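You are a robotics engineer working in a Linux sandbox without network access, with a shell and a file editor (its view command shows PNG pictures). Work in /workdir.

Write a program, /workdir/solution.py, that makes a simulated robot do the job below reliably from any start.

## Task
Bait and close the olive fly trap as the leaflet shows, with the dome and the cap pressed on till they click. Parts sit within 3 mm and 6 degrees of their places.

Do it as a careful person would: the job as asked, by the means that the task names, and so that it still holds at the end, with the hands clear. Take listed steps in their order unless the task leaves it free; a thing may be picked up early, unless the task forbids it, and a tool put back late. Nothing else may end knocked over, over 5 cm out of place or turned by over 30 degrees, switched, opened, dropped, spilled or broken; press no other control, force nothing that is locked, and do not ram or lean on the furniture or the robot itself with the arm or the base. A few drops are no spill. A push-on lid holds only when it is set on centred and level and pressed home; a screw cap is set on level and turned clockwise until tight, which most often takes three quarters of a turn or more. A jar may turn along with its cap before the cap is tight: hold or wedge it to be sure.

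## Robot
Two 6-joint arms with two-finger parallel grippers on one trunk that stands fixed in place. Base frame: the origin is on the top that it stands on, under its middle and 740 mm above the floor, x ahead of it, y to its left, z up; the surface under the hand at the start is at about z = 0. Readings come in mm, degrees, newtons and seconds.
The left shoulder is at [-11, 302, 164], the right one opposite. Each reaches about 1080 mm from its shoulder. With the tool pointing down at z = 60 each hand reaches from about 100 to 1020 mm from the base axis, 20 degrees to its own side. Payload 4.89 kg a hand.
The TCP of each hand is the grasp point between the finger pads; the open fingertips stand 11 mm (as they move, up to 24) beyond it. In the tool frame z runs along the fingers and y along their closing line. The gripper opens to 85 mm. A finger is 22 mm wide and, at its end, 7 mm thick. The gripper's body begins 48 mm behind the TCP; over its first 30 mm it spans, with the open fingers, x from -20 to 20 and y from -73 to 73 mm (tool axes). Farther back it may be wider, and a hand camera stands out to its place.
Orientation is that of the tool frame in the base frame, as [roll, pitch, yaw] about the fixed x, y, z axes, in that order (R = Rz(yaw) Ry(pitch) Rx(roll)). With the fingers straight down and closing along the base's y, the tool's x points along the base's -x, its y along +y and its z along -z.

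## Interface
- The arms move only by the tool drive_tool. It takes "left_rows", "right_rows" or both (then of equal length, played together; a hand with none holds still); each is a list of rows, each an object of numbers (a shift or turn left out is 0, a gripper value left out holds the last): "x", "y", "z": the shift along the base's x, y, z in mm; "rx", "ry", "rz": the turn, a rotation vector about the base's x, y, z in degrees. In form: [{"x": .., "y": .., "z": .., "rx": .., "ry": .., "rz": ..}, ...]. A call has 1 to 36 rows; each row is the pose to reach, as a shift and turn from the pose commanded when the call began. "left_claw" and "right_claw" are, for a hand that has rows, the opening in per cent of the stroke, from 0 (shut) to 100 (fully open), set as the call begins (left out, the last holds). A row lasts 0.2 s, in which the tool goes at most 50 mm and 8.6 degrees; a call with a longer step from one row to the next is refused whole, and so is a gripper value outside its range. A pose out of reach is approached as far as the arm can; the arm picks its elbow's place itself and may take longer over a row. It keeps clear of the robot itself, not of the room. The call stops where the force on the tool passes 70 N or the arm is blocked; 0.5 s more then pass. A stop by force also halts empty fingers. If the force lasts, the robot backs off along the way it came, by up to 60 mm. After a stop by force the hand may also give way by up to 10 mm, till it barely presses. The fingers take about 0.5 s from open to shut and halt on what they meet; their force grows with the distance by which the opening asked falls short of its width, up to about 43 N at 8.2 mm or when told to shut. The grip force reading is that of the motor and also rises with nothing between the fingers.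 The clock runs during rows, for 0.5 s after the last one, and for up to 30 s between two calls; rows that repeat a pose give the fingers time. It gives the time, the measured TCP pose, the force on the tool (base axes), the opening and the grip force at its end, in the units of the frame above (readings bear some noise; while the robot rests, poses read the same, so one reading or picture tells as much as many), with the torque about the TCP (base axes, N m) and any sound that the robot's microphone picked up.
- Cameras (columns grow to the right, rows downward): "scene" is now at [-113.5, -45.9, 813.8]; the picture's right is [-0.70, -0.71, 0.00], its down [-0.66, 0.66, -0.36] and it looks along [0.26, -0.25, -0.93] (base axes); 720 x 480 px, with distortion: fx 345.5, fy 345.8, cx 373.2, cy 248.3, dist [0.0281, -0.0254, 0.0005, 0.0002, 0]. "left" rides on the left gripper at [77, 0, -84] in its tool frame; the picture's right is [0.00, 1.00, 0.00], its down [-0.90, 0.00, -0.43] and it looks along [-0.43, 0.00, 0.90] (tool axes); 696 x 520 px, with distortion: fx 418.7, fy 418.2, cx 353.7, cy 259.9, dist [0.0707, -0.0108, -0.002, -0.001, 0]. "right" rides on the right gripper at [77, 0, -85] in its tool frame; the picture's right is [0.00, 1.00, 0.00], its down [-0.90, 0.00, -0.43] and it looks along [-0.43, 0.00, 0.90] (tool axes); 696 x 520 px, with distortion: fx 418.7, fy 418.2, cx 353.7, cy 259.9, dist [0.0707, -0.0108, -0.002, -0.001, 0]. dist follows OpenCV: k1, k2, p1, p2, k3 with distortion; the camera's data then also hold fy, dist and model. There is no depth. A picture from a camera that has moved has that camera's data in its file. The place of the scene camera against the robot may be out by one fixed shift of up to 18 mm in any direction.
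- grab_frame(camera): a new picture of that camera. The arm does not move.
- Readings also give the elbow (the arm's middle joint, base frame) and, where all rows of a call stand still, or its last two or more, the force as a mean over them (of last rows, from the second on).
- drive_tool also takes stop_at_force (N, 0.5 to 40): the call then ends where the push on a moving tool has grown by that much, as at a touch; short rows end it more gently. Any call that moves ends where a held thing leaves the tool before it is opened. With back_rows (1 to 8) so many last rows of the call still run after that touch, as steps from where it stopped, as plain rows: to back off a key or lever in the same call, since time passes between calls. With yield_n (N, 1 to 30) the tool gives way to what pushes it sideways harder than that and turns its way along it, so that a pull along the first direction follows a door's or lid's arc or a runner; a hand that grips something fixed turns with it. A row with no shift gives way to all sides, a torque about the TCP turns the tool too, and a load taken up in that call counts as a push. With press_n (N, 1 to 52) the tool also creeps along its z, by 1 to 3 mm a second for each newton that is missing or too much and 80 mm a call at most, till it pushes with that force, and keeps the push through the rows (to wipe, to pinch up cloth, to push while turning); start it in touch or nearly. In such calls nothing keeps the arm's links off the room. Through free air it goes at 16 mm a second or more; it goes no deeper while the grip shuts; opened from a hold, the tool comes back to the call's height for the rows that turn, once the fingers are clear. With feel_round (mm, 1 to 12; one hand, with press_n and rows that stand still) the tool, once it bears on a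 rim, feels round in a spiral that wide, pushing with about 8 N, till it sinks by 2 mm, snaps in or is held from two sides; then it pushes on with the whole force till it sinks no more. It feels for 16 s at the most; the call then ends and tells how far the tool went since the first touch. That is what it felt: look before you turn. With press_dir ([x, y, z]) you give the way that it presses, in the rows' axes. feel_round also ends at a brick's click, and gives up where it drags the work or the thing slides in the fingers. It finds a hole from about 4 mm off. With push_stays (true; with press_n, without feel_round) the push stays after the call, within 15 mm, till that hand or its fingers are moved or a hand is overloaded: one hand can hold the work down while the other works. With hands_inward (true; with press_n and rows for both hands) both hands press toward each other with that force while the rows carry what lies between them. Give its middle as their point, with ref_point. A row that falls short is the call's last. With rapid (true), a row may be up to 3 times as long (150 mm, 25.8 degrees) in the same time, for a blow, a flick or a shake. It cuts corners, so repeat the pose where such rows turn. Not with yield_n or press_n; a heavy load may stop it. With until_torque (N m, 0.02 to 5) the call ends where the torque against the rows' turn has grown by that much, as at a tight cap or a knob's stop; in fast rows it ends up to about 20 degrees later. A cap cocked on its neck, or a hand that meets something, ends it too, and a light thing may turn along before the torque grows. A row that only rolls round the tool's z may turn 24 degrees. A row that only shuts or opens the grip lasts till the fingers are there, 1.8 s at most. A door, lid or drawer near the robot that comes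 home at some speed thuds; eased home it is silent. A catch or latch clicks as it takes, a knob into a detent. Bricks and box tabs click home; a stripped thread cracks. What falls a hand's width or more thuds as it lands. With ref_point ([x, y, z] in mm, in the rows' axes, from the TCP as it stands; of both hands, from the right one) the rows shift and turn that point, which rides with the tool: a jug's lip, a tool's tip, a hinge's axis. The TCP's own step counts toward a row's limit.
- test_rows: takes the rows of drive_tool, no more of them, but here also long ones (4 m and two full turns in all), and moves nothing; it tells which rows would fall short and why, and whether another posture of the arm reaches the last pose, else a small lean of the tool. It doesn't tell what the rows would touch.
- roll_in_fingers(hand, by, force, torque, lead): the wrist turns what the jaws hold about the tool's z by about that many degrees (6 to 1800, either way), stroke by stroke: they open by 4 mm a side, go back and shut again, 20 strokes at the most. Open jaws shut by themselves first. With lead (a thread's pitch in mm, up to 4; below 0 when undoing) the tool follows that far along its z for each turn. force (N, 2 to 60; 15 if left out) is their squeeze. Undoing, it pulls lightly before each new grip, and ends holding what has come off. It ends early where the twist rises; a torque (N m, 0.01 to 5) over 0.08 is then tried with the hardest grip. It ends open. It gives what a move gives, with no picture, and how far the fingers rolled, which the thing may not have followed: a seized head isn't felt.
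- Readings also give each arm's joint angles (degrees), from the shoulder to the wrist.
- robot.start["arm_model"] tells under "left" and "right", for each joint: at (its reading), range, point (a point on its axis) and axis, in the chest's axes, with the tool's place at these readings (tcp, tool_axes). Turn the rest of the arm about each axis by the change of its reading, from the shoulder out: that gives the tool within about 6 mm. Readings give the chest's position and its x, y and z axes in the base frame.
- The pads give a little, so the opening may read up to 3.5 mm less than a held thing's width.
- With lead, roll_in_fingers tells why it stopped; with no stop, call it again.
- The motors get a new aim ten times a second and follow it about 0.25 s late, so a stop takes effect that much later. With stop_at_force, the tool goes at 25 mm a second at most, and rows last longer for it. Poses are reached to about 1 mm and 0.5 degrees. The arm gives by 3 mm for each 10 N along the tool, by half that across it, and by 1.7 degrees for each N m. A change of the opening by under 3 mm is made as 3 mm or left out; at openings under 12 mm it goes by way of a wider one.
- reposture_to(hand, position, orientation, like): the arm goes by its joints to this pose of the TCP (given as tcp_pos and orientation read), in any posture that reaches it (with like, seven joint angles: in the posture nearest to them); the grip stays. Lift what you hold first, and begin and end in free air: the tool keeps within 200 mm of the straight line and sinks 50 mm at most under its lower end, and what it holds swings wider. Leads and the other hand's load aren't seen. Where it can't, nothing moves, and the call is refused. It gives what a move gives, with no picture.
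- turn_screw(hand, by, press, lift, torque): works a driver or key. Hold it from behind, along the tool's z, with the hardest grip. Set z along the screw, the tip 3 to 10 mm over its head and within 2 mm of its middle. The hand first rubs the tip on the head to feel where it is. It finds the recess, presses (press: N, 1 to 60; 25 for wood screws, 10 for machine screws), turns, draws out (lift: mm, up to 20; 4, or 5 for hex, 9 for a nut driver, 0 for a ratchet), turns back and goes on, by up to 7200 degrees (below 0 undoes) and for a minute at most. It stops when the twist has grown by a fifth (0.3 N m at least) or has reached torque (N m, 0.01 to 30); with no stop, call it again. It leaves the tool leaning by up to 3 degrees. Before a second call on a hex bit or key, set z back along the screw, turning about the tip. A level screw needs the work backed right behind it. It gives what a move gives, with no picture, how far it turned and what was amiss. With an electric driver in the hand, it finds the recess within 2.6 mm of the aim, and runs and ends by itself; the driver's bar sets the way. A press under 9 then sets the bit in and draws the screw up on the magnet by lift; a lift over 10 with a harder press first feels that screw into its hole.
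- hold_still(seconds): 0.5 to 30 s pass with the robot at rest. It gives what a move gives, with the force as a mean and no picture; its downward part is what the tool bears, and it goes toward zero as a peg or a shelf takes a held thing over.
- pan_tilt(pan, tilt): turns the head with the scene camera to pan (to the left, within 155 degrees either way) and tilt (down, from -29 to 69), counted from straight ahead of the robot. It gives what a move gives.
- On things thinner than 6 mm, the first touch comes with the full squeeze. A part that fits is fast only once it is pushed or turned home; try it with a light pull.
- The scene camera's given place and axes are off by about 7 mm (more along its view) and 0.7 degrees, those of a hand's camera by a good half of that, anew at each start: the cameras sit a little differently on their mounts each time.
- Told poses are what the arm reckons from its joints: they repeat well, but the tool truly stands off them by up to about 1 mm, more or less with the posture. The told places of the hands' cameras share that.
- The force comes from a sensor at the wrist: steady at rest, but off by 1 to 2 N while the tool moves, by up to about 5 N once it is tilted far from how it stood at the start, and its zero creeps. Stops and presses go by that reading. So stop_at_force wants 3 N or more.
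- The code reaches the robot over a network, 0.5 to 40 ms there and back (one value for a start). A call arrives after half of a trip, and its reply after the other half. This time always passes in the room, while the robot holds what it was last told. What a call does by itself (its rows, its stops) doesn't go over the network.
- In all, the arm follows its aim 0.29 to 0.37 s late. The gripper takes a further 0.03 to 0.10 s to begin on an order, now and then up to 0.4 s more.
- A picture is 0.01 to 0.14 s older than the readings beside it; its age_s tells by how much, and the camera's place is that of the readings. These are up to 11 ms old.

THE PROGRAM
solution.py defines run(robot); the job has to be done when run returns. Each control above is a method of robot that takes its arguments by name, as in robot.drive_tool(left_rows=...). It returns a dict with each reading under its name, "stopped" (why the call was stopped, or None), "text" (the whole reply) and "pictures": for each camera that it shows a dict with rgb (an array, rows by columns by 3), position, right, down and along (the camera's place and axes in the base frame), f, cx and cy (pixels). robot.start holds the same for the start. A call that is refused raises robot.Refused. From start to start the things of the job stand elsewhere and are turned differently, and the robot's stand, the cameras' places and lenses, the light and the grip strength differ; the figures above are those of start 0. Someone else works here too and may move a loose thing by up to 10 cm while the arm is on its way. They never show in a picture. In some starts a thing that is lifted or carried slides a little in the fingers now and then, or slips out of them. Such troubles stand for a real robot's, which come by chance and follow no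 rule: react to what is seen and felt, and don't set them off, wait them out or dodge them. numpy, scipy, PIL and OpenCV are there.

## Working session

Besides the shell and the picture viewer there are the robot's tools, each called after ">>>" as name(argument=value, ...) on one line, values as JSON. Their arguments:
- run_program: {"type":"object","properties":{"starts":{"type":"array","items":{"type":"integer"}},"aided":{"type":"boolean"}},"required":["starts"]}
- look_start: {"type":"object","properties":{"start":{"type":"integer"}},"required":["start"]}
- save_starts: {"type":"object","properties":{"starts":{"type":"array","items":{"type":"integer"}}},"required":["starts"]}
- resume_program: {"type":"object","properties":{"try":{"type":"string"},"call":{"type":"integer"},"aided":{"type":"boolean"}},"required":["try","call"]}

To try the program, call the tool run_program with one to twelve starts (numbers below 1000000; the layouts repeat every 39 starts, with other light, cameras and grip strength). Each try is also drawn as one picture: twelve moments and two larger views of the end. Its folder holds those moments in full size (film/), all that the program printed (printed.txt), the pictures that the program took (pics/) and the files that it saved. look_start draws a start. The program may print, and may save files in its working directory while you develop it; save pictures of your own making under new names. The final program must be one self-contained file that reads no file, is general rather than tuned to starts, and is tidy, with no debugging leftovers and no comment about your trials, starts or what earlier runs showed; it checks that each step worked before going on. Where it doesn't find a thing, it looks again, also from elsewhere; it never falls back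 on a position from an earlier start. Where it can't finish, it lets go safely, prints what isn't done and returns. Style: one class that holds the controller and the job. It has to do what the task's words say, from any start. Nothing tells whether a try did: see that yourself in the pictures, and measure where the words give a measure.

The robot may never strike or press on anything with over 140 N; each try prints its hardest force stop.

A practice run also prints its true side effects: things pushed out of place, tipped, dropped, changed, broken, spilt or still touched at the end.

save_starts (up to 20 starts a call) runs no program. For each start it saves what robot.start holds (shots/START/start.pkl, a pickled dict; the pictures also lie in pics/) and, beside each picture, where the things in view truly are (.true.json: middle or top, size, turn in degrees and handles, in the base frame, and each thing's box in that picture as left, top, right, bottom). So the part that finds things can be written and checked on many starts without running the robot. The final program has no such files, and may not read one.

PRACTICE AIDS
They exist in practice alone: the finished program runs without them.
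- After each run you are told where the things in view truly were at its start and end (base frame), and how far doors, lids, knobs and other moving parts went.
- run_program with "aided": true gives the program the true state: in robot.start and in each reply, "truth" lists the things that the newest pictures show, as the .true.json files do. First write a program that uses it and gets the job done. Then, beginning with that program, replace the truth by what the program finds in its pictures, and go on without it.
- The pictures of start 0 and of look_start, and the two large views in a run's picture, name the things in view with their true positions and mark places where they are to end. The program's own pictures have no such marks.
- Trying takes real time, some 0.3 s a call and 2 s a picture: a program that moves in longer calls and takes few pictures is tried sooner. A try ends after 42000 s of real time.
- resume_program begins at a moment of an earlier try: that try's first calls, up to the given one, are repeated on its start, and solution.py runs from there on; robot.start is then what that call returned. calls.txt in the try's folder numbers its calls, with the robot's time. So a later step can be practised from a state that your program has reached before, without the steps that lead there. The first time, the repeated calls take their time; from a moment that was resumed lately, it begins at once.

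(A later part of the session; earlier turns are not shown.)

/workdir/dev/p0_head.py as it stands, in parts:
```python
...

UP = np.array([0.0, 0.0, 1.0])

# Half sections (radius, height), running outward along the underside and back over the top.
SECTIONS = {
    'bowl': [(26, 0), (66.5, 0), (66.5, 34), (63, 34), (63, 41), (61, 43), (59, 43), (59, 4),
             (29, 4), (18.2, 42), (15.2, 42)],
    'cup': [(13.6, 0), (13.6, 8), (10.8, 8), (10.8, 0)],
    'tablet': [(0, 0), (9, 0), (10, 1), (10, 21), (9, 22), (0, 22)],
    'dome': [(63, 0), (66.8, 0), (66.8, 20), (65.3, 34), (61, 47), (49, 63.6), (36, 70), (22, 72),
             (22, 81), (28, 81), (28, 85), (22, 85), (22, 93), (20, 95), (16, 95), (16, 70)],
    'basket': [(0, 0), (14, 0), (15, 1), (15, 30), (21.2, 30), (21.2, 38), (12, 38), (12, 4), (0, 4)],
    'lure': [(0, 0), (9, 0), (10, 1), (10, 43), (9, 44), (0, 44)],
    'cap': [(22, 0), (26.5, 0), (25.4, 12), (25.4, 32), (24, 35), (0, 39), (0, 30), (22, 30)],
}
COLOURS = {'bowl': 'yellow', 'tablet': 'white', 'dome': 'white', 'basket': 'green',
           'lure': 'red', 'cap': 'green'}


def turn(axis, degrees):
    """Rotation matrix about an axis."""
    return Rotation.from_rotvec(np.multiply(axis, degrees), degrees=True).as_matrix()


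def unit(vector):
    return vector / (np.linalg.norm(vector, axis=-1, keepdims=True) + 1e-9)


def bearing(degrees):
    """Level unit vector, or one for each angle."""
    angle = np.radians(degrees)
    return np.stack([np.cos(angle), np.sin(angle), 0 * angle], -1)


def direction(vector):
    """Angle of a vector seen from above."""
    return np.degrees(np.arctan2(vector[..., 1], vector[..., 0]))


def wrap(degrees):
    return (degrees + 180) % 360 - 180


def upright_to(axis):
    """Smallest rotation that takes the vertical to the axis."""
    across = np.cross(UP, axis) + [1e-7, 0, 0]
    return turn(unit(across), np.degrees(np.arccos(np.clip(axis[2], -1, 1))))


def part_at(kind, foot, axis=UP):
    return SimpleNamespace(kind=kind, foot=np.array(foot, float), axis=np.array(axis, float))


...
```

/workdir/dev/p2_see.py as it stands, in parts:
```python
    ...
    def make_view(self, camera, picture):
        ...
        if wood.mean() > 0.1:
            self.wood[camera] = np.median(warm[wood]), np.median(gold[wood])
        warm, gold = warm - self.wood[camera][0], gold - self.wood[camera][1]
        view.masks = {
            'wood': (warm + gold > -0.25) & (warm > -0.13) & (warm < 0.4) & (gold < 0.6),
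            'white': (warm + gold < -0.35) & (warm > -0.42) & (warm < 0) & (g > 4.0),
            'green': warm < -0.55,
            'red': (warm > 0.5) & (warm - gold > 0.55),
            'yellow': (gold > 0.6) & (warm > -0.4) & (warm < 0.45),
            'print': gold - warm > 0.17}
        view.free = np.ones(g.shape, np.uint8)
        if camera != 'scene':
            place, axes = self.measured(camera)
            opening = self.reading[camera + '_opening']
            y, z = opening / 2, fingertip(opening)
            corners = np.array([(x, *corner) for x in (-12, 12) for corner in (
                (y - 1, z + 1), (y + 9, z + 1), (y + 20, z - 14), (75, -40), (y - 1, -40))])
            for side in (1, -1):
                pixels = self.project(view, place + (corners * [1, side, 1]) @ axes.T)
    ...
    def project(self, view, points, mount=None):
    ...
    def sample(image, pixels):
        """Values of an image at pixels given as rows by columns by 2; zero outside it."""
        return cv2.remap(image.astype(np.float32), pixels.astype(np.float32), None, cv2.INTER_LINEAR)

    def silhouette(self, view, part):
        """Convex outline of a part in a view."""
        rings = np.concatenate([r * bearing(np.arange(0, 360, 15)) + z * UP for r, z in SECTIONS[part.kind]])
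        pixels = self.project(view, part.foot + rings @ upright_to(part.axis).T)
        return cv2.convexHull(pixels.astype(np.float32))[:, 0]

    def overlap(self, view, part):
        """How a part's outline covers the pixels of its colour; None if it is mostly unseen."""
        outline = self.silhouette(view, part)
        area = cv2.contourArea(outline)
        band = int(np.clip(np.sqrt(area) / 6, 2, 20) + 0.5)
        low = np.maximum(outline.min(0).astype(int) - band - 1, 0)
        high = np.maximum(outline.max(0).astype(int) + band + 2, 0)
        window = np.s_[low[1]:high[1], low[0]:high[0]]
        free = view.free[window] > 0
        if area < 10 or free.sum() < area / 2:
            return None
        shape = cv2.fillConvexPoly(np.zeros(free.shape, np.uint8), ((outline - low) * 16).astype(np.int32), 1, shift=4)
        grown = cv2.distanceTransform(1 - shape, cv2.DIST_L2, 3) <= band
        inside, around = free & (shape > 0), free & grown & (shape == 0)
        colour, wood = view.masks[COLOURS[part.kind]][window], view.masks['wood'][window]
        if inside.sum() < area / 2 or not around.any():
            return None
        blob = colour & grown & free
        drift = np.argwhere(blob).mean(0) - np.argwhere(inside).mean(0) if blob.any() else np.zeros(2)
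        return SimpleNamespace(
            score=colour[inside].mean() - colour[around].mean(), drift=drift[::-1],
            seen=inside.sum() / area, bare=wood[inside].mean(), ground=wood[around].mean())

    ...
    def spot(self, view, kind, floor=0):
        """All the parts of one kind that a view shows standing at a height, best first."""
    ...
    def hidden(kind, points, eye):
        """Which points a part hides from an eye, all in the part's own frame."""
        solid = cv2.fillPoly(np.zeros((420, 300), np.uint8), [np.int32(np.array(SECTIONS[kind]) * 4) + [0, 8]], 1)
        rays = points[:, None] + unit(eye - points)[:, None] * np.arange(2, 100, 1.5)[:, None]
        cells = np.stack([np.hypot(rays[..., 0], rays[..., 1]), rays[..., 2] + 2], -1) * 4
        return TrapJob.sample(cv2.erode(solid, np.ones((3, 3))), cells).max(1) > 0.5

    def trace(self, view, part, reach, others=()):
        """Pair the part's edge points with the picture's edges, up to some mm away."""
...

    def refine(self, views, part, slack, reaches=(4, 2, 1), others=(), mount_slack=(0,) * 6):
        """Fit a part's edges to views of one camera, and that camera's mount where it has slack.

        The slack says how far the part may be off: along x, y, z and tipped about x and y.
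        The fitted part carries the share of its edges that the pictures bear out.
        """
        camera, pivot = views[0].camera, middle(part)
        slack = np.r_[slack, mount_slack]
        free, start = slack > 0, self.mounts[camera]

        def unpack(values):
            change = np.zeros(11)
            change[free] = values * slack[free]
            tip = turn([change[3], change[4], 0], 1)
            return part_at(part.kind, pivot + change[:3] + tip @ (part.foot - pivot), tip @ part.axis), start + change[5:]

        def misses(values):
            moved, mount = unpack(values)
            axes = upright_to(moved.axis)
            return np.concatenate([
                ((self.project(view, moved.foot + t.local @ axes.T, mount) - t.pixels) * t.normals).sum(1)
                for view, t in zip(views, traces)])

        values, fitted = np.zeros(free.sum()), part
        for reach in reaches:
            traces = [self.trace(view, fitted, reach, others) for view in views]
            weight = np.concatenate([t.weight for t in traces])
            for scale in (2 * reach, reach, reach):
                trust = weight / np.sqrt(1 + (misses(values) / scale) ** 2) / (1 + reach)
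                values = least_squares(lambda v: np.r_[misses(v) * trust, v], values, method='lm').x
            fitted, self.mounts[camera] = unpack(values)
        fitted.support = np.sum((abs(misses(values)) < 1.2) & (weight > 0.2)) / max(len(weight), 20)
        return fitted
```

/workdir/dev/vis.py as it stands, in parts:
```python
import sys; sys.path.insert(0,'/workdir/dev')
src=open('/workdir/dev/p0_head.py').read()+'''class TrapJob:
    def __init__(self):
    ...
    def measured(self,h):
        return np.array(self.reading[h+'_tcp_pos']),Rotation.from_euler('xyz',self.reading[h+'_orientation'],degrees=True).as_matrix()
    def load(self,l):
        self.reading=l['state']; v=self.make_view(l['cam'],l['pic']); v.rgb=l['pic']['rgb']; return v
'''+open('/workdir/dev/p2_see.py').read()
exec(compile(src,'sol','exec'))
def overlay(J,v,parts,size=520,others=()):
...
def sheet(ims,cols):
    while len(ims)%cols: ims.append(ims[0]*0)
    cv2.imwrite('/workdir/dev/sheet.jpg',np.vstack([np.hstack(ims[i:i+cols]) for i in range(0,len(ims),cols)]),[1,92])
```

View /workdir/dev/sheet.jpg

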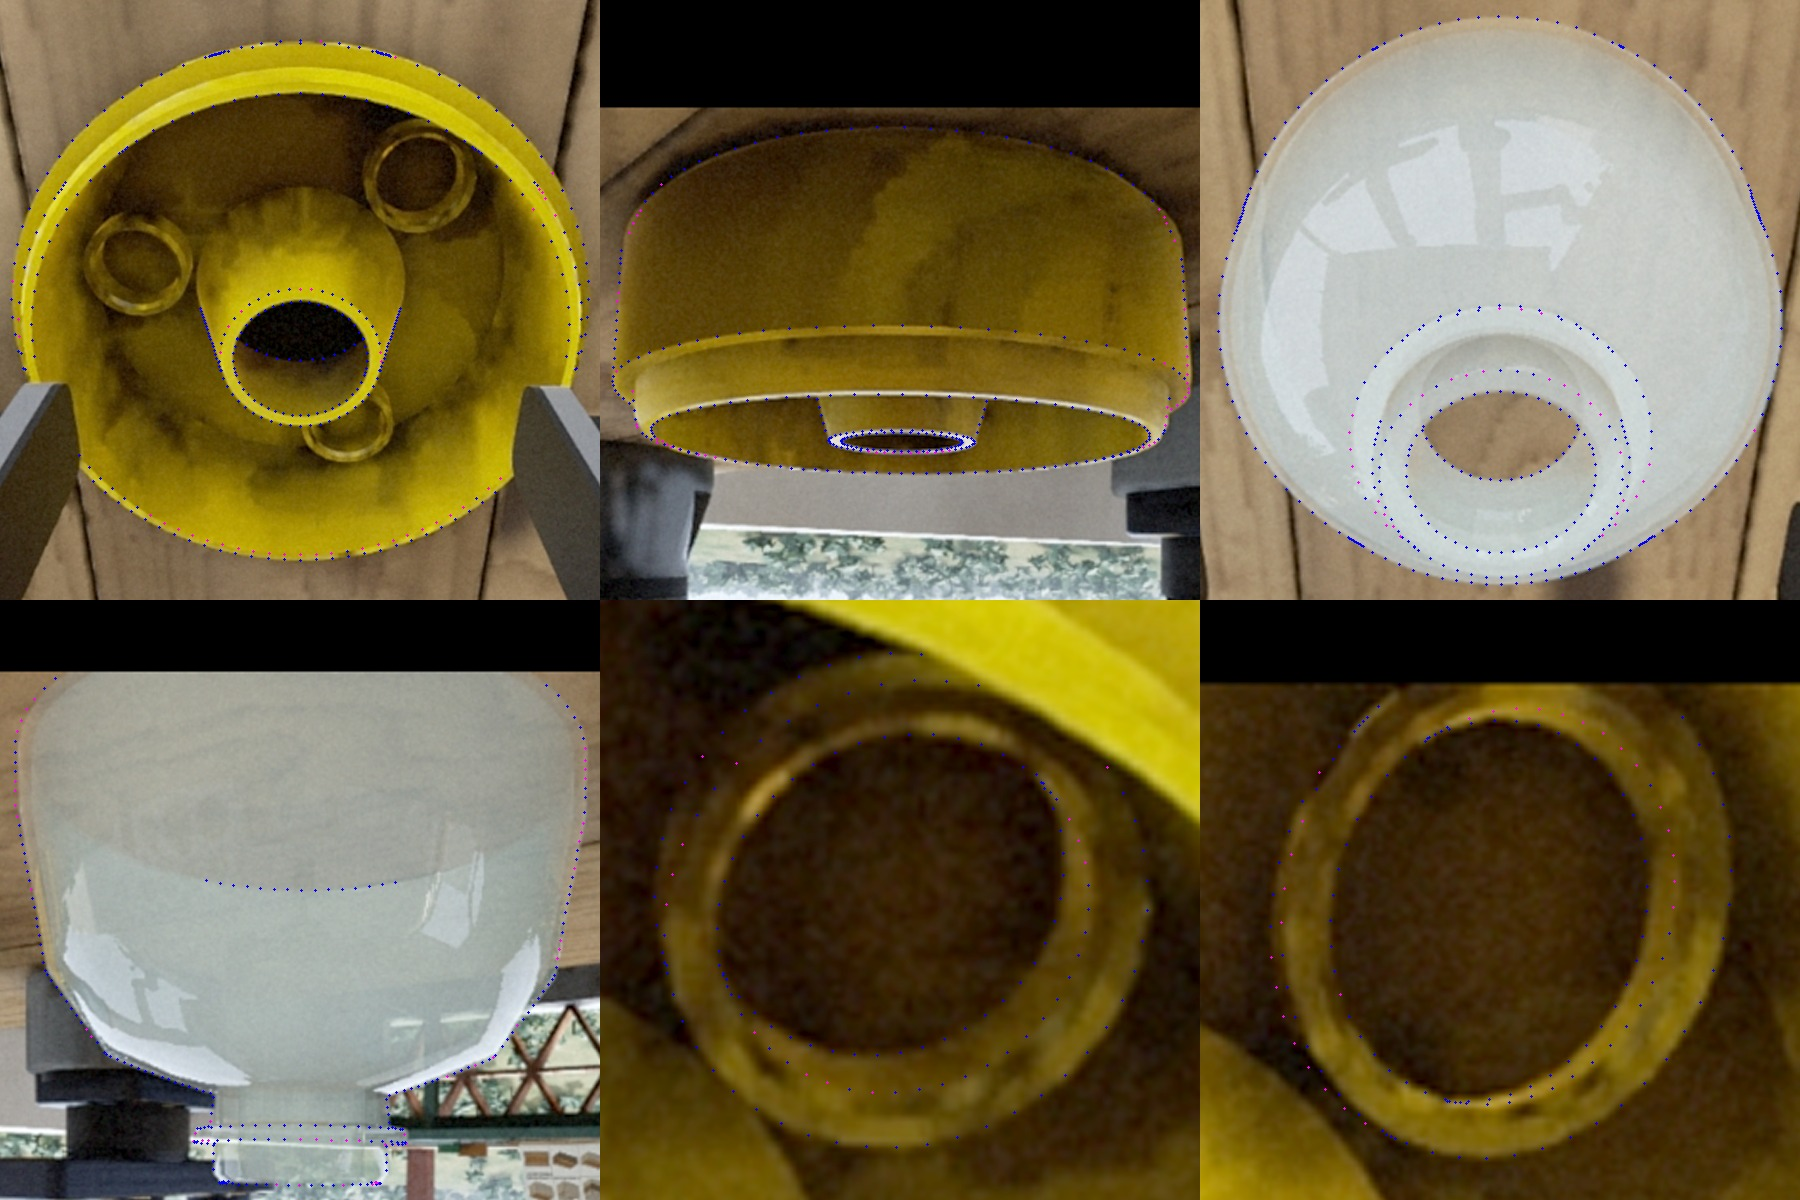

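```bash
cd /workdir/dev; python3 - <<'E'
import re
s=open('p0_head.py').read()
a=s.index("SECTIONS = {"); b=s.index("COLOURS =")
s=s[:a]+'''SECTIONS = {
    'bowl': [(26.7, 0), (61, 0), (64.7, 8), (66.3, 34), (62.5, 34), (62, 42), (61.2, 42.8),
             (58.8, 43), (57.5, 4), (29, 4), (18.2, 42), (15.1, 42)],
    'cup': [(13.6, 0), (13.6, 7.8), (12, 7.8), (10.6, 6.6), (10.6, 0)],
    'tablet': [(0, 0), (9, 0), (10, 1), (10, 21), (9, 22), (0, 22)],
    'dome': [(64, 0), (66.6, 0), (66.8, 11.6), (63.5, 31), (61.2, 46.2), (48.5, 63.7), (22, 73),
             (22, 82), (26.6, 82), (26.6, 85.3), (22, 85.3), (22, 93.3), (20.4, 95.3), (16, 95),
             (15.9, 71.3)],
    'basket': [(0, 0), (12.8, 0), (14.6, 1.5), (14.6, 30), (21, 30), (21, 38), (12.2, 38),
               (12.2, 4), (0, 4)],
    'lure': [(0, 0), (8.4, 0), (10, 1.5), (10, 42.5), (8.4, 44), (0, 44)],
    'cap': [(22, 0), (26.3, 0), (26.1, 30), (24.1, 34.7), (0, 39), (0, 30), (22, 30)],
}
'''+s[b:]
open('p0_head.py','w').write(s)
s=open('p2_see.py').read()
s=s.replace("others=(), mount_slack=(0,) * 6):","others=(), frame=np.eye(3),\n               mount_slack=(0,) * 6):")
s=s.replace("The slack says how far the part may be off: along x, y, z and tipped about x and y.","The slack says how far the part may be off: along the frame's x, y, z and tipped about\n        its x and y.")
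s=s.replace("""            tip = turn([change[3], change[4], 0], 1)
            return part_at(part.kind, pivot + change[:3] + tip @ (part.foot - pivot), tip @ part.axis), start + change[5:]""","""            tip = turn(frame[:, :2] @ change[3:5], 1)
            foot = pivot + frame @ change[:3] + tip @ (part.foot - pivot)
            return part_at(part.kind, foot, tip @ part.axis), start + change[5:]""")
s=s.replace("""        The fitted part carries""","""        The fitted part carries""")
s+='''    def cup_angle(self, view, bowl):
        """Bearing of one of the bowl's three cups, by their bright rims or the tablets in them."""
        angles = np.arange(0, 360, 2)
        centres = (bowl.foot + CUP_RING * bearing(angles))[:, None]
        ring = bearing(np.arange(0, 360, 20))
        eye = self.eye(view)[0] - bowl.foot
        light = np.log(view.tone[..., 0])
        white = view.masks['white']

        def read(image, radius, height):
            return self.sample(image, self.project(view, centres + radius * ring + height * UP))

        rims = (centres + 12.3 * ring + 12 * UP - bowl.foot).reshape(-1, 3)
        seen = ~self.hidden('bowl', rims, eye).reshape(len(angles), -1) & (read(view.free & ~white, 12.3, 12) > 0.99)
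        rise = read(light, 12.3, 12) - (read(light, 8, 8) + read(light, 16, 12)) / 2
        evidence = (np.clip(rise, -0.12, 0.12) * seen).mean(1) + 0.1 * read(white & view.free, 7, 26).mean(1)
        angle = angles[evidence.reshape(3, -1).sum(0).argmax()]
        sure, turns = [1e-3], [0]
        for about in angle + np.array([0, 120, 240]):
            if read(white & view.free, 7, 26)[about // 2].mean() < 0.3:
                cup = self.refine([view], part_at('cup', self.cup_place(bowl, about)), (0.3, 3, 0, 0, 0),
                                  (1.5, 1, 0.7), [bowl], turn(UP, about))
                sure.append(cup.borne_out * (cup.support > 0.45))
                turns.append(wrap(direction(cup.foot - bowl.foot) - about))
        return angle + np.average(turns, weights=sure)

    @staticmethod
    def cup_place(bowl, angle):
        return bowl.foot + CUP_RING * bearing(angle) + 4 * UP

    def loop_angle(self, view, cap):
        """Bearing of the plane of the cap's hanging loop."""
        angles, around = np.arange(0, 180, 2), np.radians(np.arange(-30, 211, 10))[:, None]
        axes = upright_to(cap.axis)
        level = (bearing(angles) @ axes.T)[:, None]
        out = level * np.cos(around) + cap.axis * np.sin(around)
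        core = cap.foot + 47 * cap.axis + 8.5 * out
        side = unit(np.cross(cap.axis * np.cos(around) - level * np.sin(around), core - self.eye(view)[0]))
        score = 0
        for sign in (1, -1):
            inner, outer = (self.sample(view.tone, self.project(view, core + sign * r * side)) for r in (2, 3))
            score = score + np.minimum(np.linalg.norm(outer - inner, axis=2), 1.5).mean(1)
        return angles[(score + np.roll(score, 1) + np.roll(score, -1)).argmax()]

'''
s=s.replace("""        fitted.support = np.sum((abs(misses(values)) < 1.2) & (weight > 0.2)) / max(len(weight), 20)""","""        fitted.borne_out = np.sum((abs(misses(values)) < 1.2) & (weight > 0.2))
        fitted.support = fitted.borne_out / max(len(weight), 20)""")
s=s.replace("""            traces = [self.trace(view, fitted, reach, others) for view in views]
            weight = np.concatenate([t.weight for t in traces])
""","""            traces = [self.trace(view, fitted, reach, others) for view in views]
            weight = np.concatenate([t.weight for t in traces])
""")
open('p2_see.py','w').write(s)
s=open('p0_head.py').read()
s=s.replace("UP = np.array([0.0, 0.0, 1.0])\n","UP = np.array([0.0, 0.0, 1.0])\nCUP_RING = 44\n")
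open('p0_head.py','w').write(s)
E
cat > t4.py <<'E'
from vis import *; import pickle,time
np.set_printoptions(precision=2,suppress=True,linewidth=150)
J=TrapJob(); J.mounts['right']=np.array([-0.49,0.88,-5.38,0.14,0.34,-0.41]); ims=[]
L=pickle.load(open('/workdir/runs/005_start3/log.pkl','rb'))
for i in range(8):
    v=J.load(L[i]); b=J.refine([v],J.spot(v,'bowl')[0],(5,5,.5,0,0)); print(i,b.foot,round(b.support,2),J.cup_angle(v,b).round(2))
for i in (11,12,13):
    v=J.load(L[i]); b=J.refine([v],J.spot(v,'cap')[0],(5,5,0,0,0)); print('loop',J.loop_angle(v,b))
def held(l,kind,z,dx=0):
    v=J.load(l); p,R=J.measured('right')
    q=J.refine([v],part_at(kind,p+R@[dx,0,z],-R[:,2]),(2,.5,1,.5,3),(3,2,1),frame=R)
    print(l['tag'],kind,(q.foot-p)@R,np.degrees(q.axis@R)[:2],round(q.support,2)); ims.append(overlay(J,v,[q],380))
    cv2.fillConvexPoly(v.free,J.silhouette(v,q).astype(np.int32),0)
    return v,q
L=pickle.load(open('/workdir/runs/006_start3/log.pkl','rb'))
for i in (0,1,2,4,5,6,7,9,10,11,12,14):
    if i%5<3: v,q=held(L[i],'tablet',34.5,-2)
    else: v=J.load(L[i])
    if i%5:
        s=J.spot(v,'bowl')
        if not s: print('   no bowl'); continue
        b=J.refine([v],s[0],(5,5,.5,0,0)); print('    ',i,b.foot,round(b.support,2),J.cup_angle(v,b).round(2))
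L=pickle.load(open('/workdir/runs/008_start3/log.pkl','rb'))
for i,k,z in ((0,'dome',108.3),(1,'dome',108.3),(6,'basket',53.5),(7,'basket',53.5),(10,'lure',60.5),(13,'cap',32.7)):
    v,q=held(L[i],k,z)
    if k=='cap': print('loop',J.loop_angle(v,q))
    s=J.spot(v,'bowl') if k=='dome' else J.spot(v,'dome',34)
    if s: b=J.refine([v],s[0],(5,5,.5,0,0)); print('    ',b.kind,b.foot,round(b.support,2))
sheet(ims,5)
E
python3 t4.py
```

```text
0 [154.64  29.68   0.16] 0.86 48.67
1 [154.47  29.7    0.1 ] 0.88 48.68
2 [154.38  29.38   0.19] 0.93 48.64
3 [154.67  29.78  -0.06] 0.84 48.71
4 [154.45  29.61   0.24] 0.79 48.68
5 [154.32  29.59   0.12] 0.91 48.65
6 [154.41  29.47   0.05] 0.84 48.6
7 [154.64  29.51  -0.03] 0.92 48.62
loop 132
loop 118
loop 132
held tablet [-2.71 -0.6  34.5 ] [0.41 0.01] 0.93
over cup tablet [-2.25 -0.5  34.43] [-0.03  0.03] 1.0
     1 [152.43  24.51   0.58] 0.32 41.43
over cup tablet [-2.65 -0.47 34.4 ] [0.18 0.02] 0.93
     2 [150.84  23.76   0.44] 0.33 82.33
     4 [152.52  26.47   0.2 ] 0.48 42.12
held tablet [-3.18 -0.6  33.97] [-0.71  0.02] 1.0
over cup tablet [-3.5   0.04 33.68] [-1.21  0.  ] 1.0
   no bowl
over cup tablet [-3.83  0.05 34.02] [-0.3   0.01] 0.82
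   no bowl
     9 [152.5   30.89   0.17] 0.87 46.0
held tablet [-2.62 -0.72 34.28] [-0.26  0.02] 0.96
over cup tablet [-2.63  0.56 34.26] [-0.27 -0.01] 0.93
   no bowl
over cup tablet [-2.83  0.65 34.17] [-0.37 -0.03] 0.93
   no bowl
     14 [152.76  27.9   -0.56] 0.37 42.0
held dome [ -0.03  -1.32 108.39] [0.07 0.15] 0.74
beside dome [  0.32  -1.17 108.41] [0.18 0.11] 0.88
     bowl [154.75  29.38   0.32] 0.86
held basket [ 1.26 -0.7  53.63] [-0.17 -0.18] 0.94
over basket [ 1.14 -1.09 53.69] [-0.32 -0.11] 0.91
     dome [155.82  29.88  34.03] 0.95
over lure [ 0.72 -0.8  60.66] [-0.47  0.16] 1.0
     dome [154.64  26.11  33.73] 0.35
over cap [-1.56 -0.69 33.  ] [2.7  0.04] 0.77
loop 140
     dome [155.63  29.85  34.03] 0.85
```

View /workdir/dev/sheet.jpg

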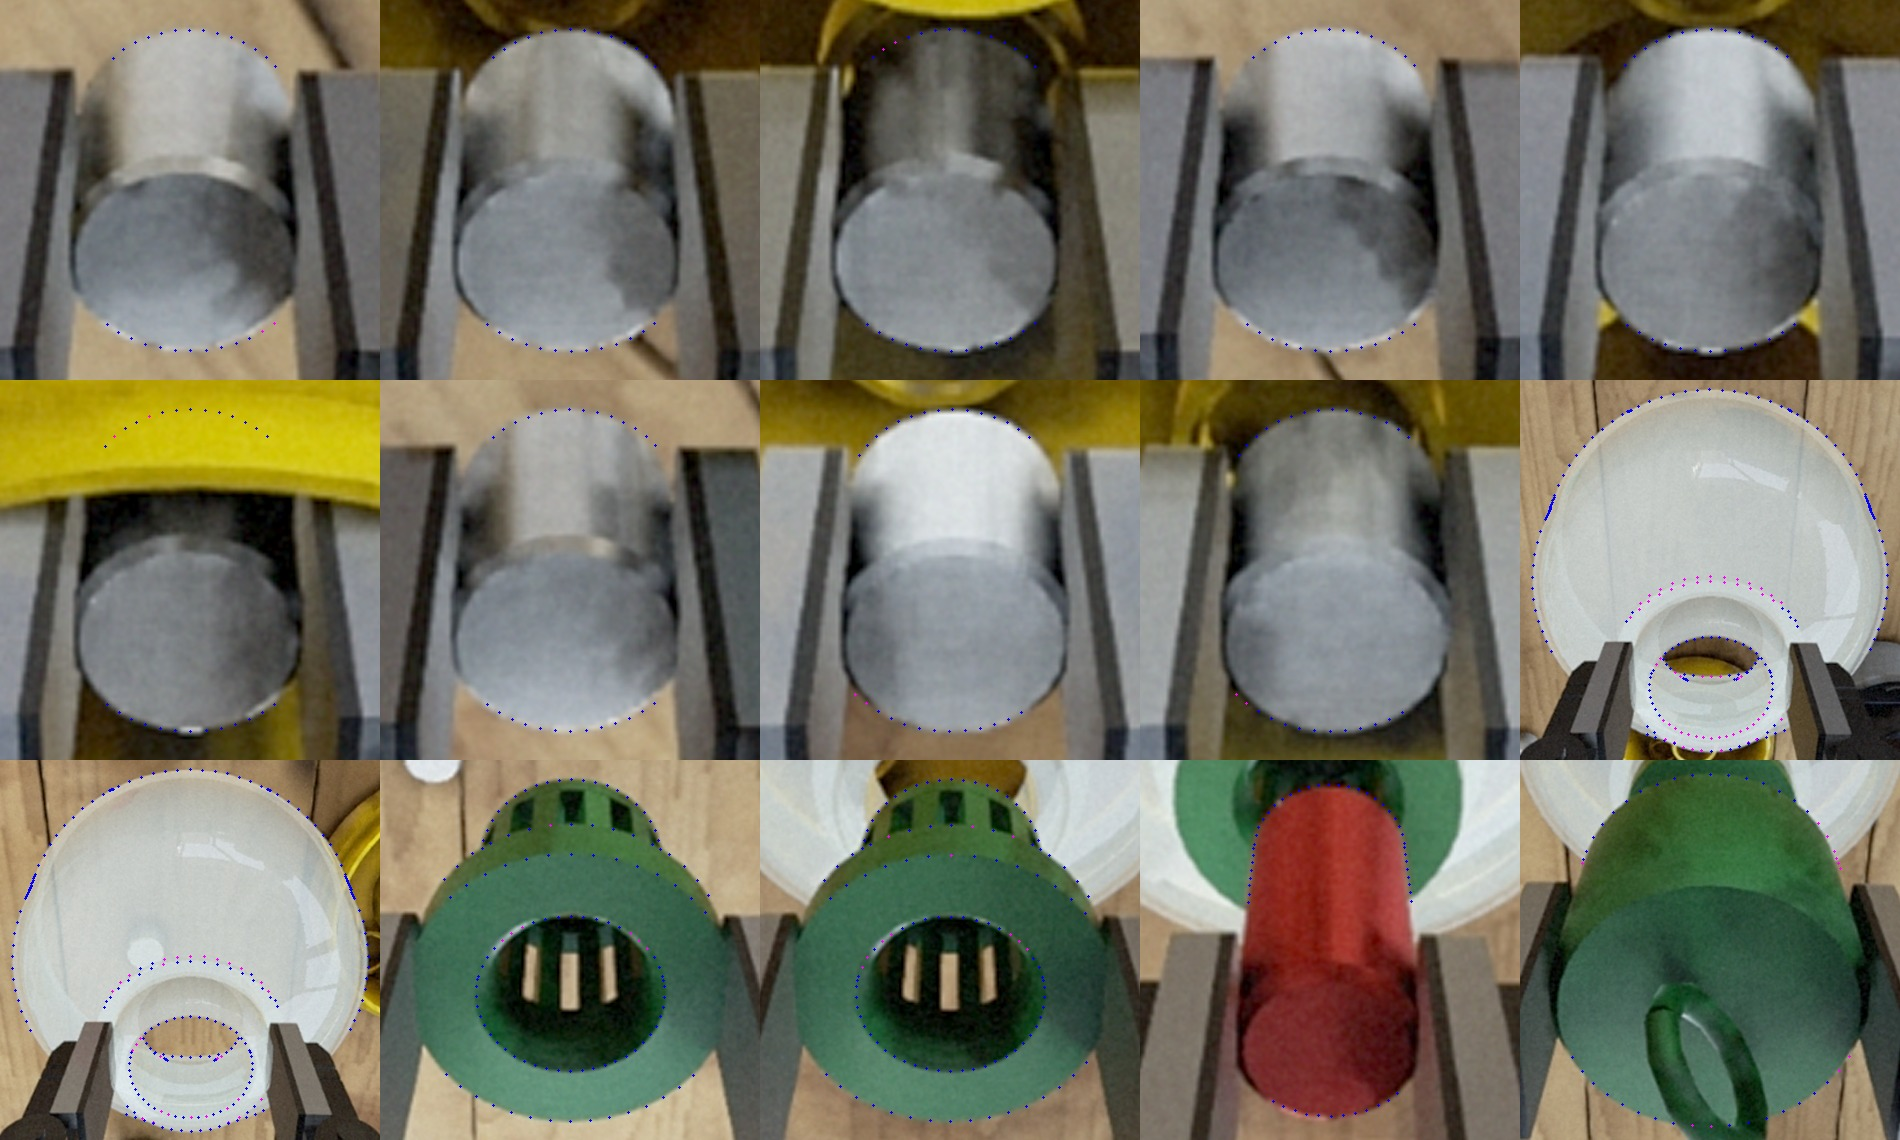

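```bash
cd /workdir/dev; python3 - <<'E'
s=open('p2_see.py').read()
s=s.replace("""        blob = colour & grown & free
""","""        core = cv2.distanceTransform(shape, cv2.DIST_L2, 3) > band
        blob = (colour & grown | core) & free
""")
s=s.replace("""            'yellow': (gold > 0.6) & (warm > -0.4) & (warm < 0.45),
            'print': gold - warm > 0.17}
""","""            'yellow': ((gold > 0.6) & (warm > -0.4) & (warm < 0.45)).astype(np.uint8),
            'print': gold - warm > 0.17}
        solid = cv2.morphologyEx(view.masks['yellow'], cv2.MORPH_OPEN, np.ones((2, 2)))
        for outline in cv2.findContours(solid, cv2.RETR_EXTERNAL, cv2.CHAIN_APPROX_SIMPLE)[0]:
            cv2.fillConvexPoly(solid, cv2.convexHull(outline), 1)
        view.masks['yellow'] = solid > 0
""")
s=s.replace("'yellow': ((gold > 0.6) & (warm > -0.4) & (warm < 0.45)).astype(np.uint8),\n            'print'","'print'")
s=s.replace("solid = cv2.morphologyEx(view.masks['yellow'], cv2.MORPH_OPEN, np.ones((2, 2)))","solid = ((gold > 0.6) & (warm > -0.4) & (warm < 0.45)).astype(np.uint8)")
open('p2_see.py','w').write(s)
E
python3 t4.py | grep -v '^[0-7] \[' | grep -v 'tablet'; cat > t5.py <<'E'
from vis import *; import pickle,itertools
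J=TrapJob(); J.mounts['right']=np.array([-0.49,0.88,-5.38,0.14,0.34,-0.41]); D=[]
L=pickle.load(open('/workdir/runs/005_start3/log.pkl','rb'))
for i in (11,12,13):
    v=J.load(L[i]); D.append((v,J.refine([v],J.spot(v,'cap')[0],(5,5,0,0,0))))
def score(view,cap,angles,h,a,b,m):
    around=np.radians(np.arange(-30,211,10))[:,None]; level=bearing(angles)[:,None]
    core=cap.foot+h*UP+a*level*np.cos(around)+b*UP*np.sin(around)
    side=unit(np.cross(b*UP*np.cos(around)-a*level*np.sin(around),core-J.eye(view)[0])); s=0
    for sign in (1,-1):
        i,o=(J.sample(view.tone,J.project(view,core+sign*r*side)) for r in (m-.4,m+.4)); s=s+np.minimum(np.linalg.norm(o-i,axis=2),1.5).mean(1)
    return s
R=sorted(((sum(score(v,c,np.array([127.]),*q)[0] for v,c in D),q) for q in itertools.product(np.arange(44,50,.5),np.arange(7,11,.5),np.arange(7,11,.5),np.arange(1.5,3.6,.25))),reverse=True)[:6]
for r in R: print(r)
for v,c in D:
    s=score(v,c,np.arange(180.),*R[0][1]); print(s.argmax(),s[::6].round(2))
E
python3 t5.py; python3 t1.py | tail -32 | cut -c1-150
```

```text
loop 132
loop 118
loop 132
     1 [154.56  29.67   0.04] 0.86 48.61
     2 [154.54  29.55   0.22] 0.84 48.71
     4 [154.64  29.65   0.01] 0.9 48.66
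   no bowl
   no bowl
     9 [152.49  30.9    0.18] 0.87 46.0
     11 [153.11  30.84  -0.05] 0.85 47.8
     12 [152.99  30.85   0.28] 0.84 47.92
     14 [153.03  30.71  -0.22] 0.9 48.0
held dome [ -0.03  -1.32 108.39] [0.07 0.15] 0.74
beside dome [  0.32  -1.17 108.41] [0.18 0.11] 0.88
     bowl [154.68  29.53   0.19] 0.95
held basket [ 1.26 -0.7  53.63] [-0.17 -0.18] 0.94
over basket [ 1.14 -1.09 53.69] [-0.32 -0.11] 0.91
     dome [155.82  29.88  34.03] 0.95
over lure [ 0.72 -0.8  60.66] [-0.47  0.16] 1.0
     dome [155.61  29.74  33.99] 0.67
over cap [-1.56 -0.69 33.  ] [2.7  0.04] 0.77
loop 140
     dome [155.63  29.85  34.03] 0.87
(np.float32(6.930562), (np.float64(46.5), np.float64(10.0), np.float64(10.0), np.float64(2.75)))
(np.float32(6.9220223), (np.float64(46.5), np.float64(10.5), np.float64(10.0), np.float64(2.5)))
(np.float32(6.896632), (np.float64(47.0), np.float64(10.5), np.float64(10.0), np.float64(2.5)))
(np.float32(6.889295), (np.float64(46.5), np.float64(10.5), np.float64(10.0), np.float64(2.75)))
(np.float32(6.8872733), (np.float64(46.5), np.float64(10.5), np.float64(10.5), np.float64(2.5)))
(np.float32(6.8709927), (np.float64(46.0), np.float64(10.0), np.float64(10.5), np.float64(2.75)))
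128 [0.92 0.8  0.73 0.87 0.79 0.93 0.94 0.89 0.8  0.87 1.01 1.04 1.24 1.24
 1.   1.16 1.24 1.34 1.36 1.51 1.53 2.12 2.27 1.68 1.34 0.99 1.06 0.86
 0.99 1.13]
127 [1.19 0.9  1.04 0.93 0.89 1.05 1.11 1.14 1.   1.08 0.96 0.84 0.83 0.84
 0.97 1.03 1.15 1.16 1.22 1.33 1.61 2.45 2.11 1.58 1.27 1.13 1.29 0.96
 0.89 0.86]
126 [0.94 0.85 0.74 0.72 0.8  0.77 0.74 0.65 0.67 0.82 0.79 1.01 0.96 0.96
 0.96 1.37 1.26 1.43 1.32 1.44 1.77 2.29 2.01 1.54 1.07 0.94 1.06 0.92
 1.27 1.12]
39 3  FP tablet [ 535. -501.] 0.70 0.56; 0.21
41 0  FP dome [  53. -404.] 0.62 0.69; 0.45
44 0  FP dome [  45. -391.] 0.60 0.68; 0.43
45 0  FP dome [  51. -390.] 0.58 0.72; 0.4
46 0  FP dome [  61. -425.] 0.67 0.66; 0.42
48 0  FP tablet [ 661. -185.] 0.58 0.42; 0.41
49 3  FP basket [ 598. -329.] 0.74 0.42; 0.22
52 0  FP tablet [ 614. -213.] 0.62 0.52; 0.39
53 0  FP tablet [ 596. -182.] 0.57 0.45; 0.39
54 0  FP tablet [ 603. -133.] 0.56 0.50; 0.41
55 0  FP tablet [ 622. -176.] 0.60 0.50; 0.42
60 0  FP tablet [ 546. -170.] 0.55 0.54; 0.41
61 3  FP cap [  72. -273.] 0.63 0.95; 0.23
71 0  FP dome [  59. -413.] 0.68 0.65; 0.44
71 3  FP tablet [ 552. -710.] 0.61 0.42; 0.25
72 0  FP tablet [ 626. -158.] 0.58 0.53; 0.39
74 0  FP tablet [ 578. -172.] 0.55 0.48; 0.42
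77 3  FP cap [126. -49.] 0.66 0.99; 0.26
85 0  FP dome [  46. -415.] 0.64 0.64; 0.49
('basket', 0) 38 [0.63 0.75 0.87] [0.69 0.84 1.  ] [ 3.79 11.2  24.83]
('basket', 3) 29 [0.71 0.8  0.88] [0.76 0.91 0.98] [ 1.28  5.53 15.7 ]
('bowl', 0) 38 [0.77 0.93 0.97] [0.81 0.96 0.99] [ 1.41 10.48 21.69]
('bowl', 3) 37 [0.88 0.94 0.97] [0.91 0.97 0.99] [ 0.59  5.6  11.53]
('cap', 0) 38 [0.67 0.77 0.85] [0.84 0.92 0.98] [ 1.72 11.74 32.19]
('cap', 3) 34 [0.78 0.84 0.92] [0.84 0.95 0.99] [ 0.81  6.45 14.61]
('dome', 0) 38 [0.77 0.91 0.97] [0.81 1.   1.  ] [ 2.17 11.57 24.73]
('dome', 3) 36 [0.86 0.94 0.97] [0.97 0.99 1.  ] [ 0.66  5.79 15.6 ]
('leaf', 0) 38 [0.76 0.89 0.94] [0. 2. 3.] [ 3.24 10.59 24.63]
('lure', 0) 39 [0.62 0.72 0.82] [0.96 1.   1.  ] [ 1.09 11.78 19.64]
('lure', 3) 44 [0.71 0.82 0.9 ] [0.94 1.   1.  ] [ 1.16  5.94 12.56]
('tablet', 0) 114 [0.64 0.87 0.97] [0.71 0.93 1.  ] [ 3.38 11.26 26.3 ]
('tablet', 3) 99 [0.74 0.9  0.97] [0.47 0.93 1.  ] [ 0.72  5.25 17.5 ]
```

```bash
cd /workdir; ls; ls dev; ls runs; cat dev/p0_head.py
```

```text
dev
pics
runs
shots
solution.py
start0
a4.py
base.py
c1.py
c2.py
cam.py
crop.py
data.py
e1.py
e2.py
e3.py
e4.py
e5.py
e6.py
e7.py
e8.py
h2.py
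hough.py
kin.py
lay.pkl
layouts.png
m0.jpg
m12.jpg
m18.jpg
m24.jpg
m30.jpg
m36.jpg
m6.jpg
mont.py
p0_head.py
p2_see.py
plot.py
s1.jpg
s2.jpg
sheet.jpg
sheet.py
t1.py
t2.py
t3.py
t4.py
t5.py
tab.py
tab.txt
vis.py
002_start1
004_start3
005_start3
006_start3
007_start3
008_start3
009_start3
010_start0
011_start39
011_start40
011_start41
011_start42
012_start43
012_start44
012_start45
012_start46
012_start47
012_start48
012_start49
012_start50
012_start51
012_start52
012_start53
012_start54
013_start55
013_start56
013_start57
013_start58
013_start59
013_start60
013_start61
013_start62
013_start63
013_start64
013_start65
013_start66
014_start67
014_start68
014_start69
014_start70
014_start71
014_start72
014_start74
014_start75
014_start76
014_start77
015_start85
"""Bait and close the olive fly trap.

Tablets go into the bowl's cups, the dome is snapped on, basket and lure go into its neck and
the cap is snapped on. Lengths are in mm, angles in degrees and forces in N.

Every part is a turned shape, so its pose is a foot (the middle of its underside) and an axis.
A tool pose is a pair (place, axes).
"""
from types import SimpleNamespace

import cv2
import numpy as np
from scipy.optimize import least_squares
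from scipy.spatial.transform import Rotation

UP = np.array([0.0, 0.0, 1.0])
CUP_RING = 44

# Half sections (radius, height), running outward along the underside and back over the top.
SECTIONS = {
    'bowl': [(26.7, 0), (61, 0), (64.7, 8), (66.3, 34), (62.5, 34), (62, 42), (61.2, 42.8),
             (58.8, 43), (57.5, 4), (29, 4), (18.2, 42), (15.1, 42)],
    'cup': [(13.6, 0), (13.6, 7.8), (12, 7.8), (10.6, 6.6), (10.6, 0)],
    'tablet': [(0, 0), (9, 0), (10, 1), (10, 21), (9, 22), (0, 22)],
    'dome': [(64, 0), (66.6, 0), (66.8, 11.6), (63.5, 31), (61.2, 46.2), (48.5, 63.7), (22, 73),
             (22, 82), (26.6, 82), (26.6, 85.3), (22, 85.3), (22, 93.3), (20.4, 95.3), (16, 95),
             (15.9, 71.3)],
    'basket': [(0, 0), (12.8, 0), (14.6, 1.5), (14.6, 30), (21, 30), (21, 38), (12.2, 38),
               (12.2, 4), (0, 4)],
    'lure': [(0, 0), (8.4, 0), (10, 1.5), (10, 42.5), (8.4, 44), (0, 44)],
    'cap': [(22, 0), (26.3, 0), (26.1, 30), (24.1, 34.7), (0, 39), (0, 30), (22, 30)],
}
COLOURS = {'bowl': 'yellow', 'tablet': 'white', 'dome': 'white', 'basket': 'green',
           'lure': 'red', 'cap': 'green'}


def turn(axis, degrees):
    """Rotation matrix about an axis."""
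    return Rotation.from_rotvec(np.multiply(axis, degrees), degrees=True).as_matrix()


def unit(vector):
    return vector / (np.linalg.norm(vector, axis=-1, keepdims=True) + 1e-9)


def bearing(degrees):
    """Level unit vector, or one for each angle."""
    angle = np.radians(degrees)
    return np.stack([np.cos(angle), np.sin(angle), 0 * angle], -1)


def direction(vector):
    """Angle of a vector seen from above."""
    return np.degrees(np.arctan2(vector[..., 1], vector[..., 0]))


def wrap(degrees):
    return (degrees + 180) % 360 - 180


def upright_to(axis):
    """Smallest rotation that takes the vertical to the axis."""
    across = np.cross(UP, axis) + [1e-7, 0, 0]
    return turn(unit(across), np.degrees(np.arccos(np.clip(axis[2], -1, 1))))


def part_at(kind, foot, axis=UP):
    return SimpleNamespace(kind=kind, foot=np.array(foot, float), axis=np.array(axis, float))


def extent(kind):
    """Radius and height."""
    return np.max(SECTIONS[kind], axis=0)


def middle(part):
    return part.foot + part.axis * extent(part.kind)[1] / 2


def fingertip(opening):
    """How far the fingertips stand beyond the TCP."""
    return np.sqrt(56.8 ** 2 - (opening / 2 - 5.5) ** 2) - 32.1
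```

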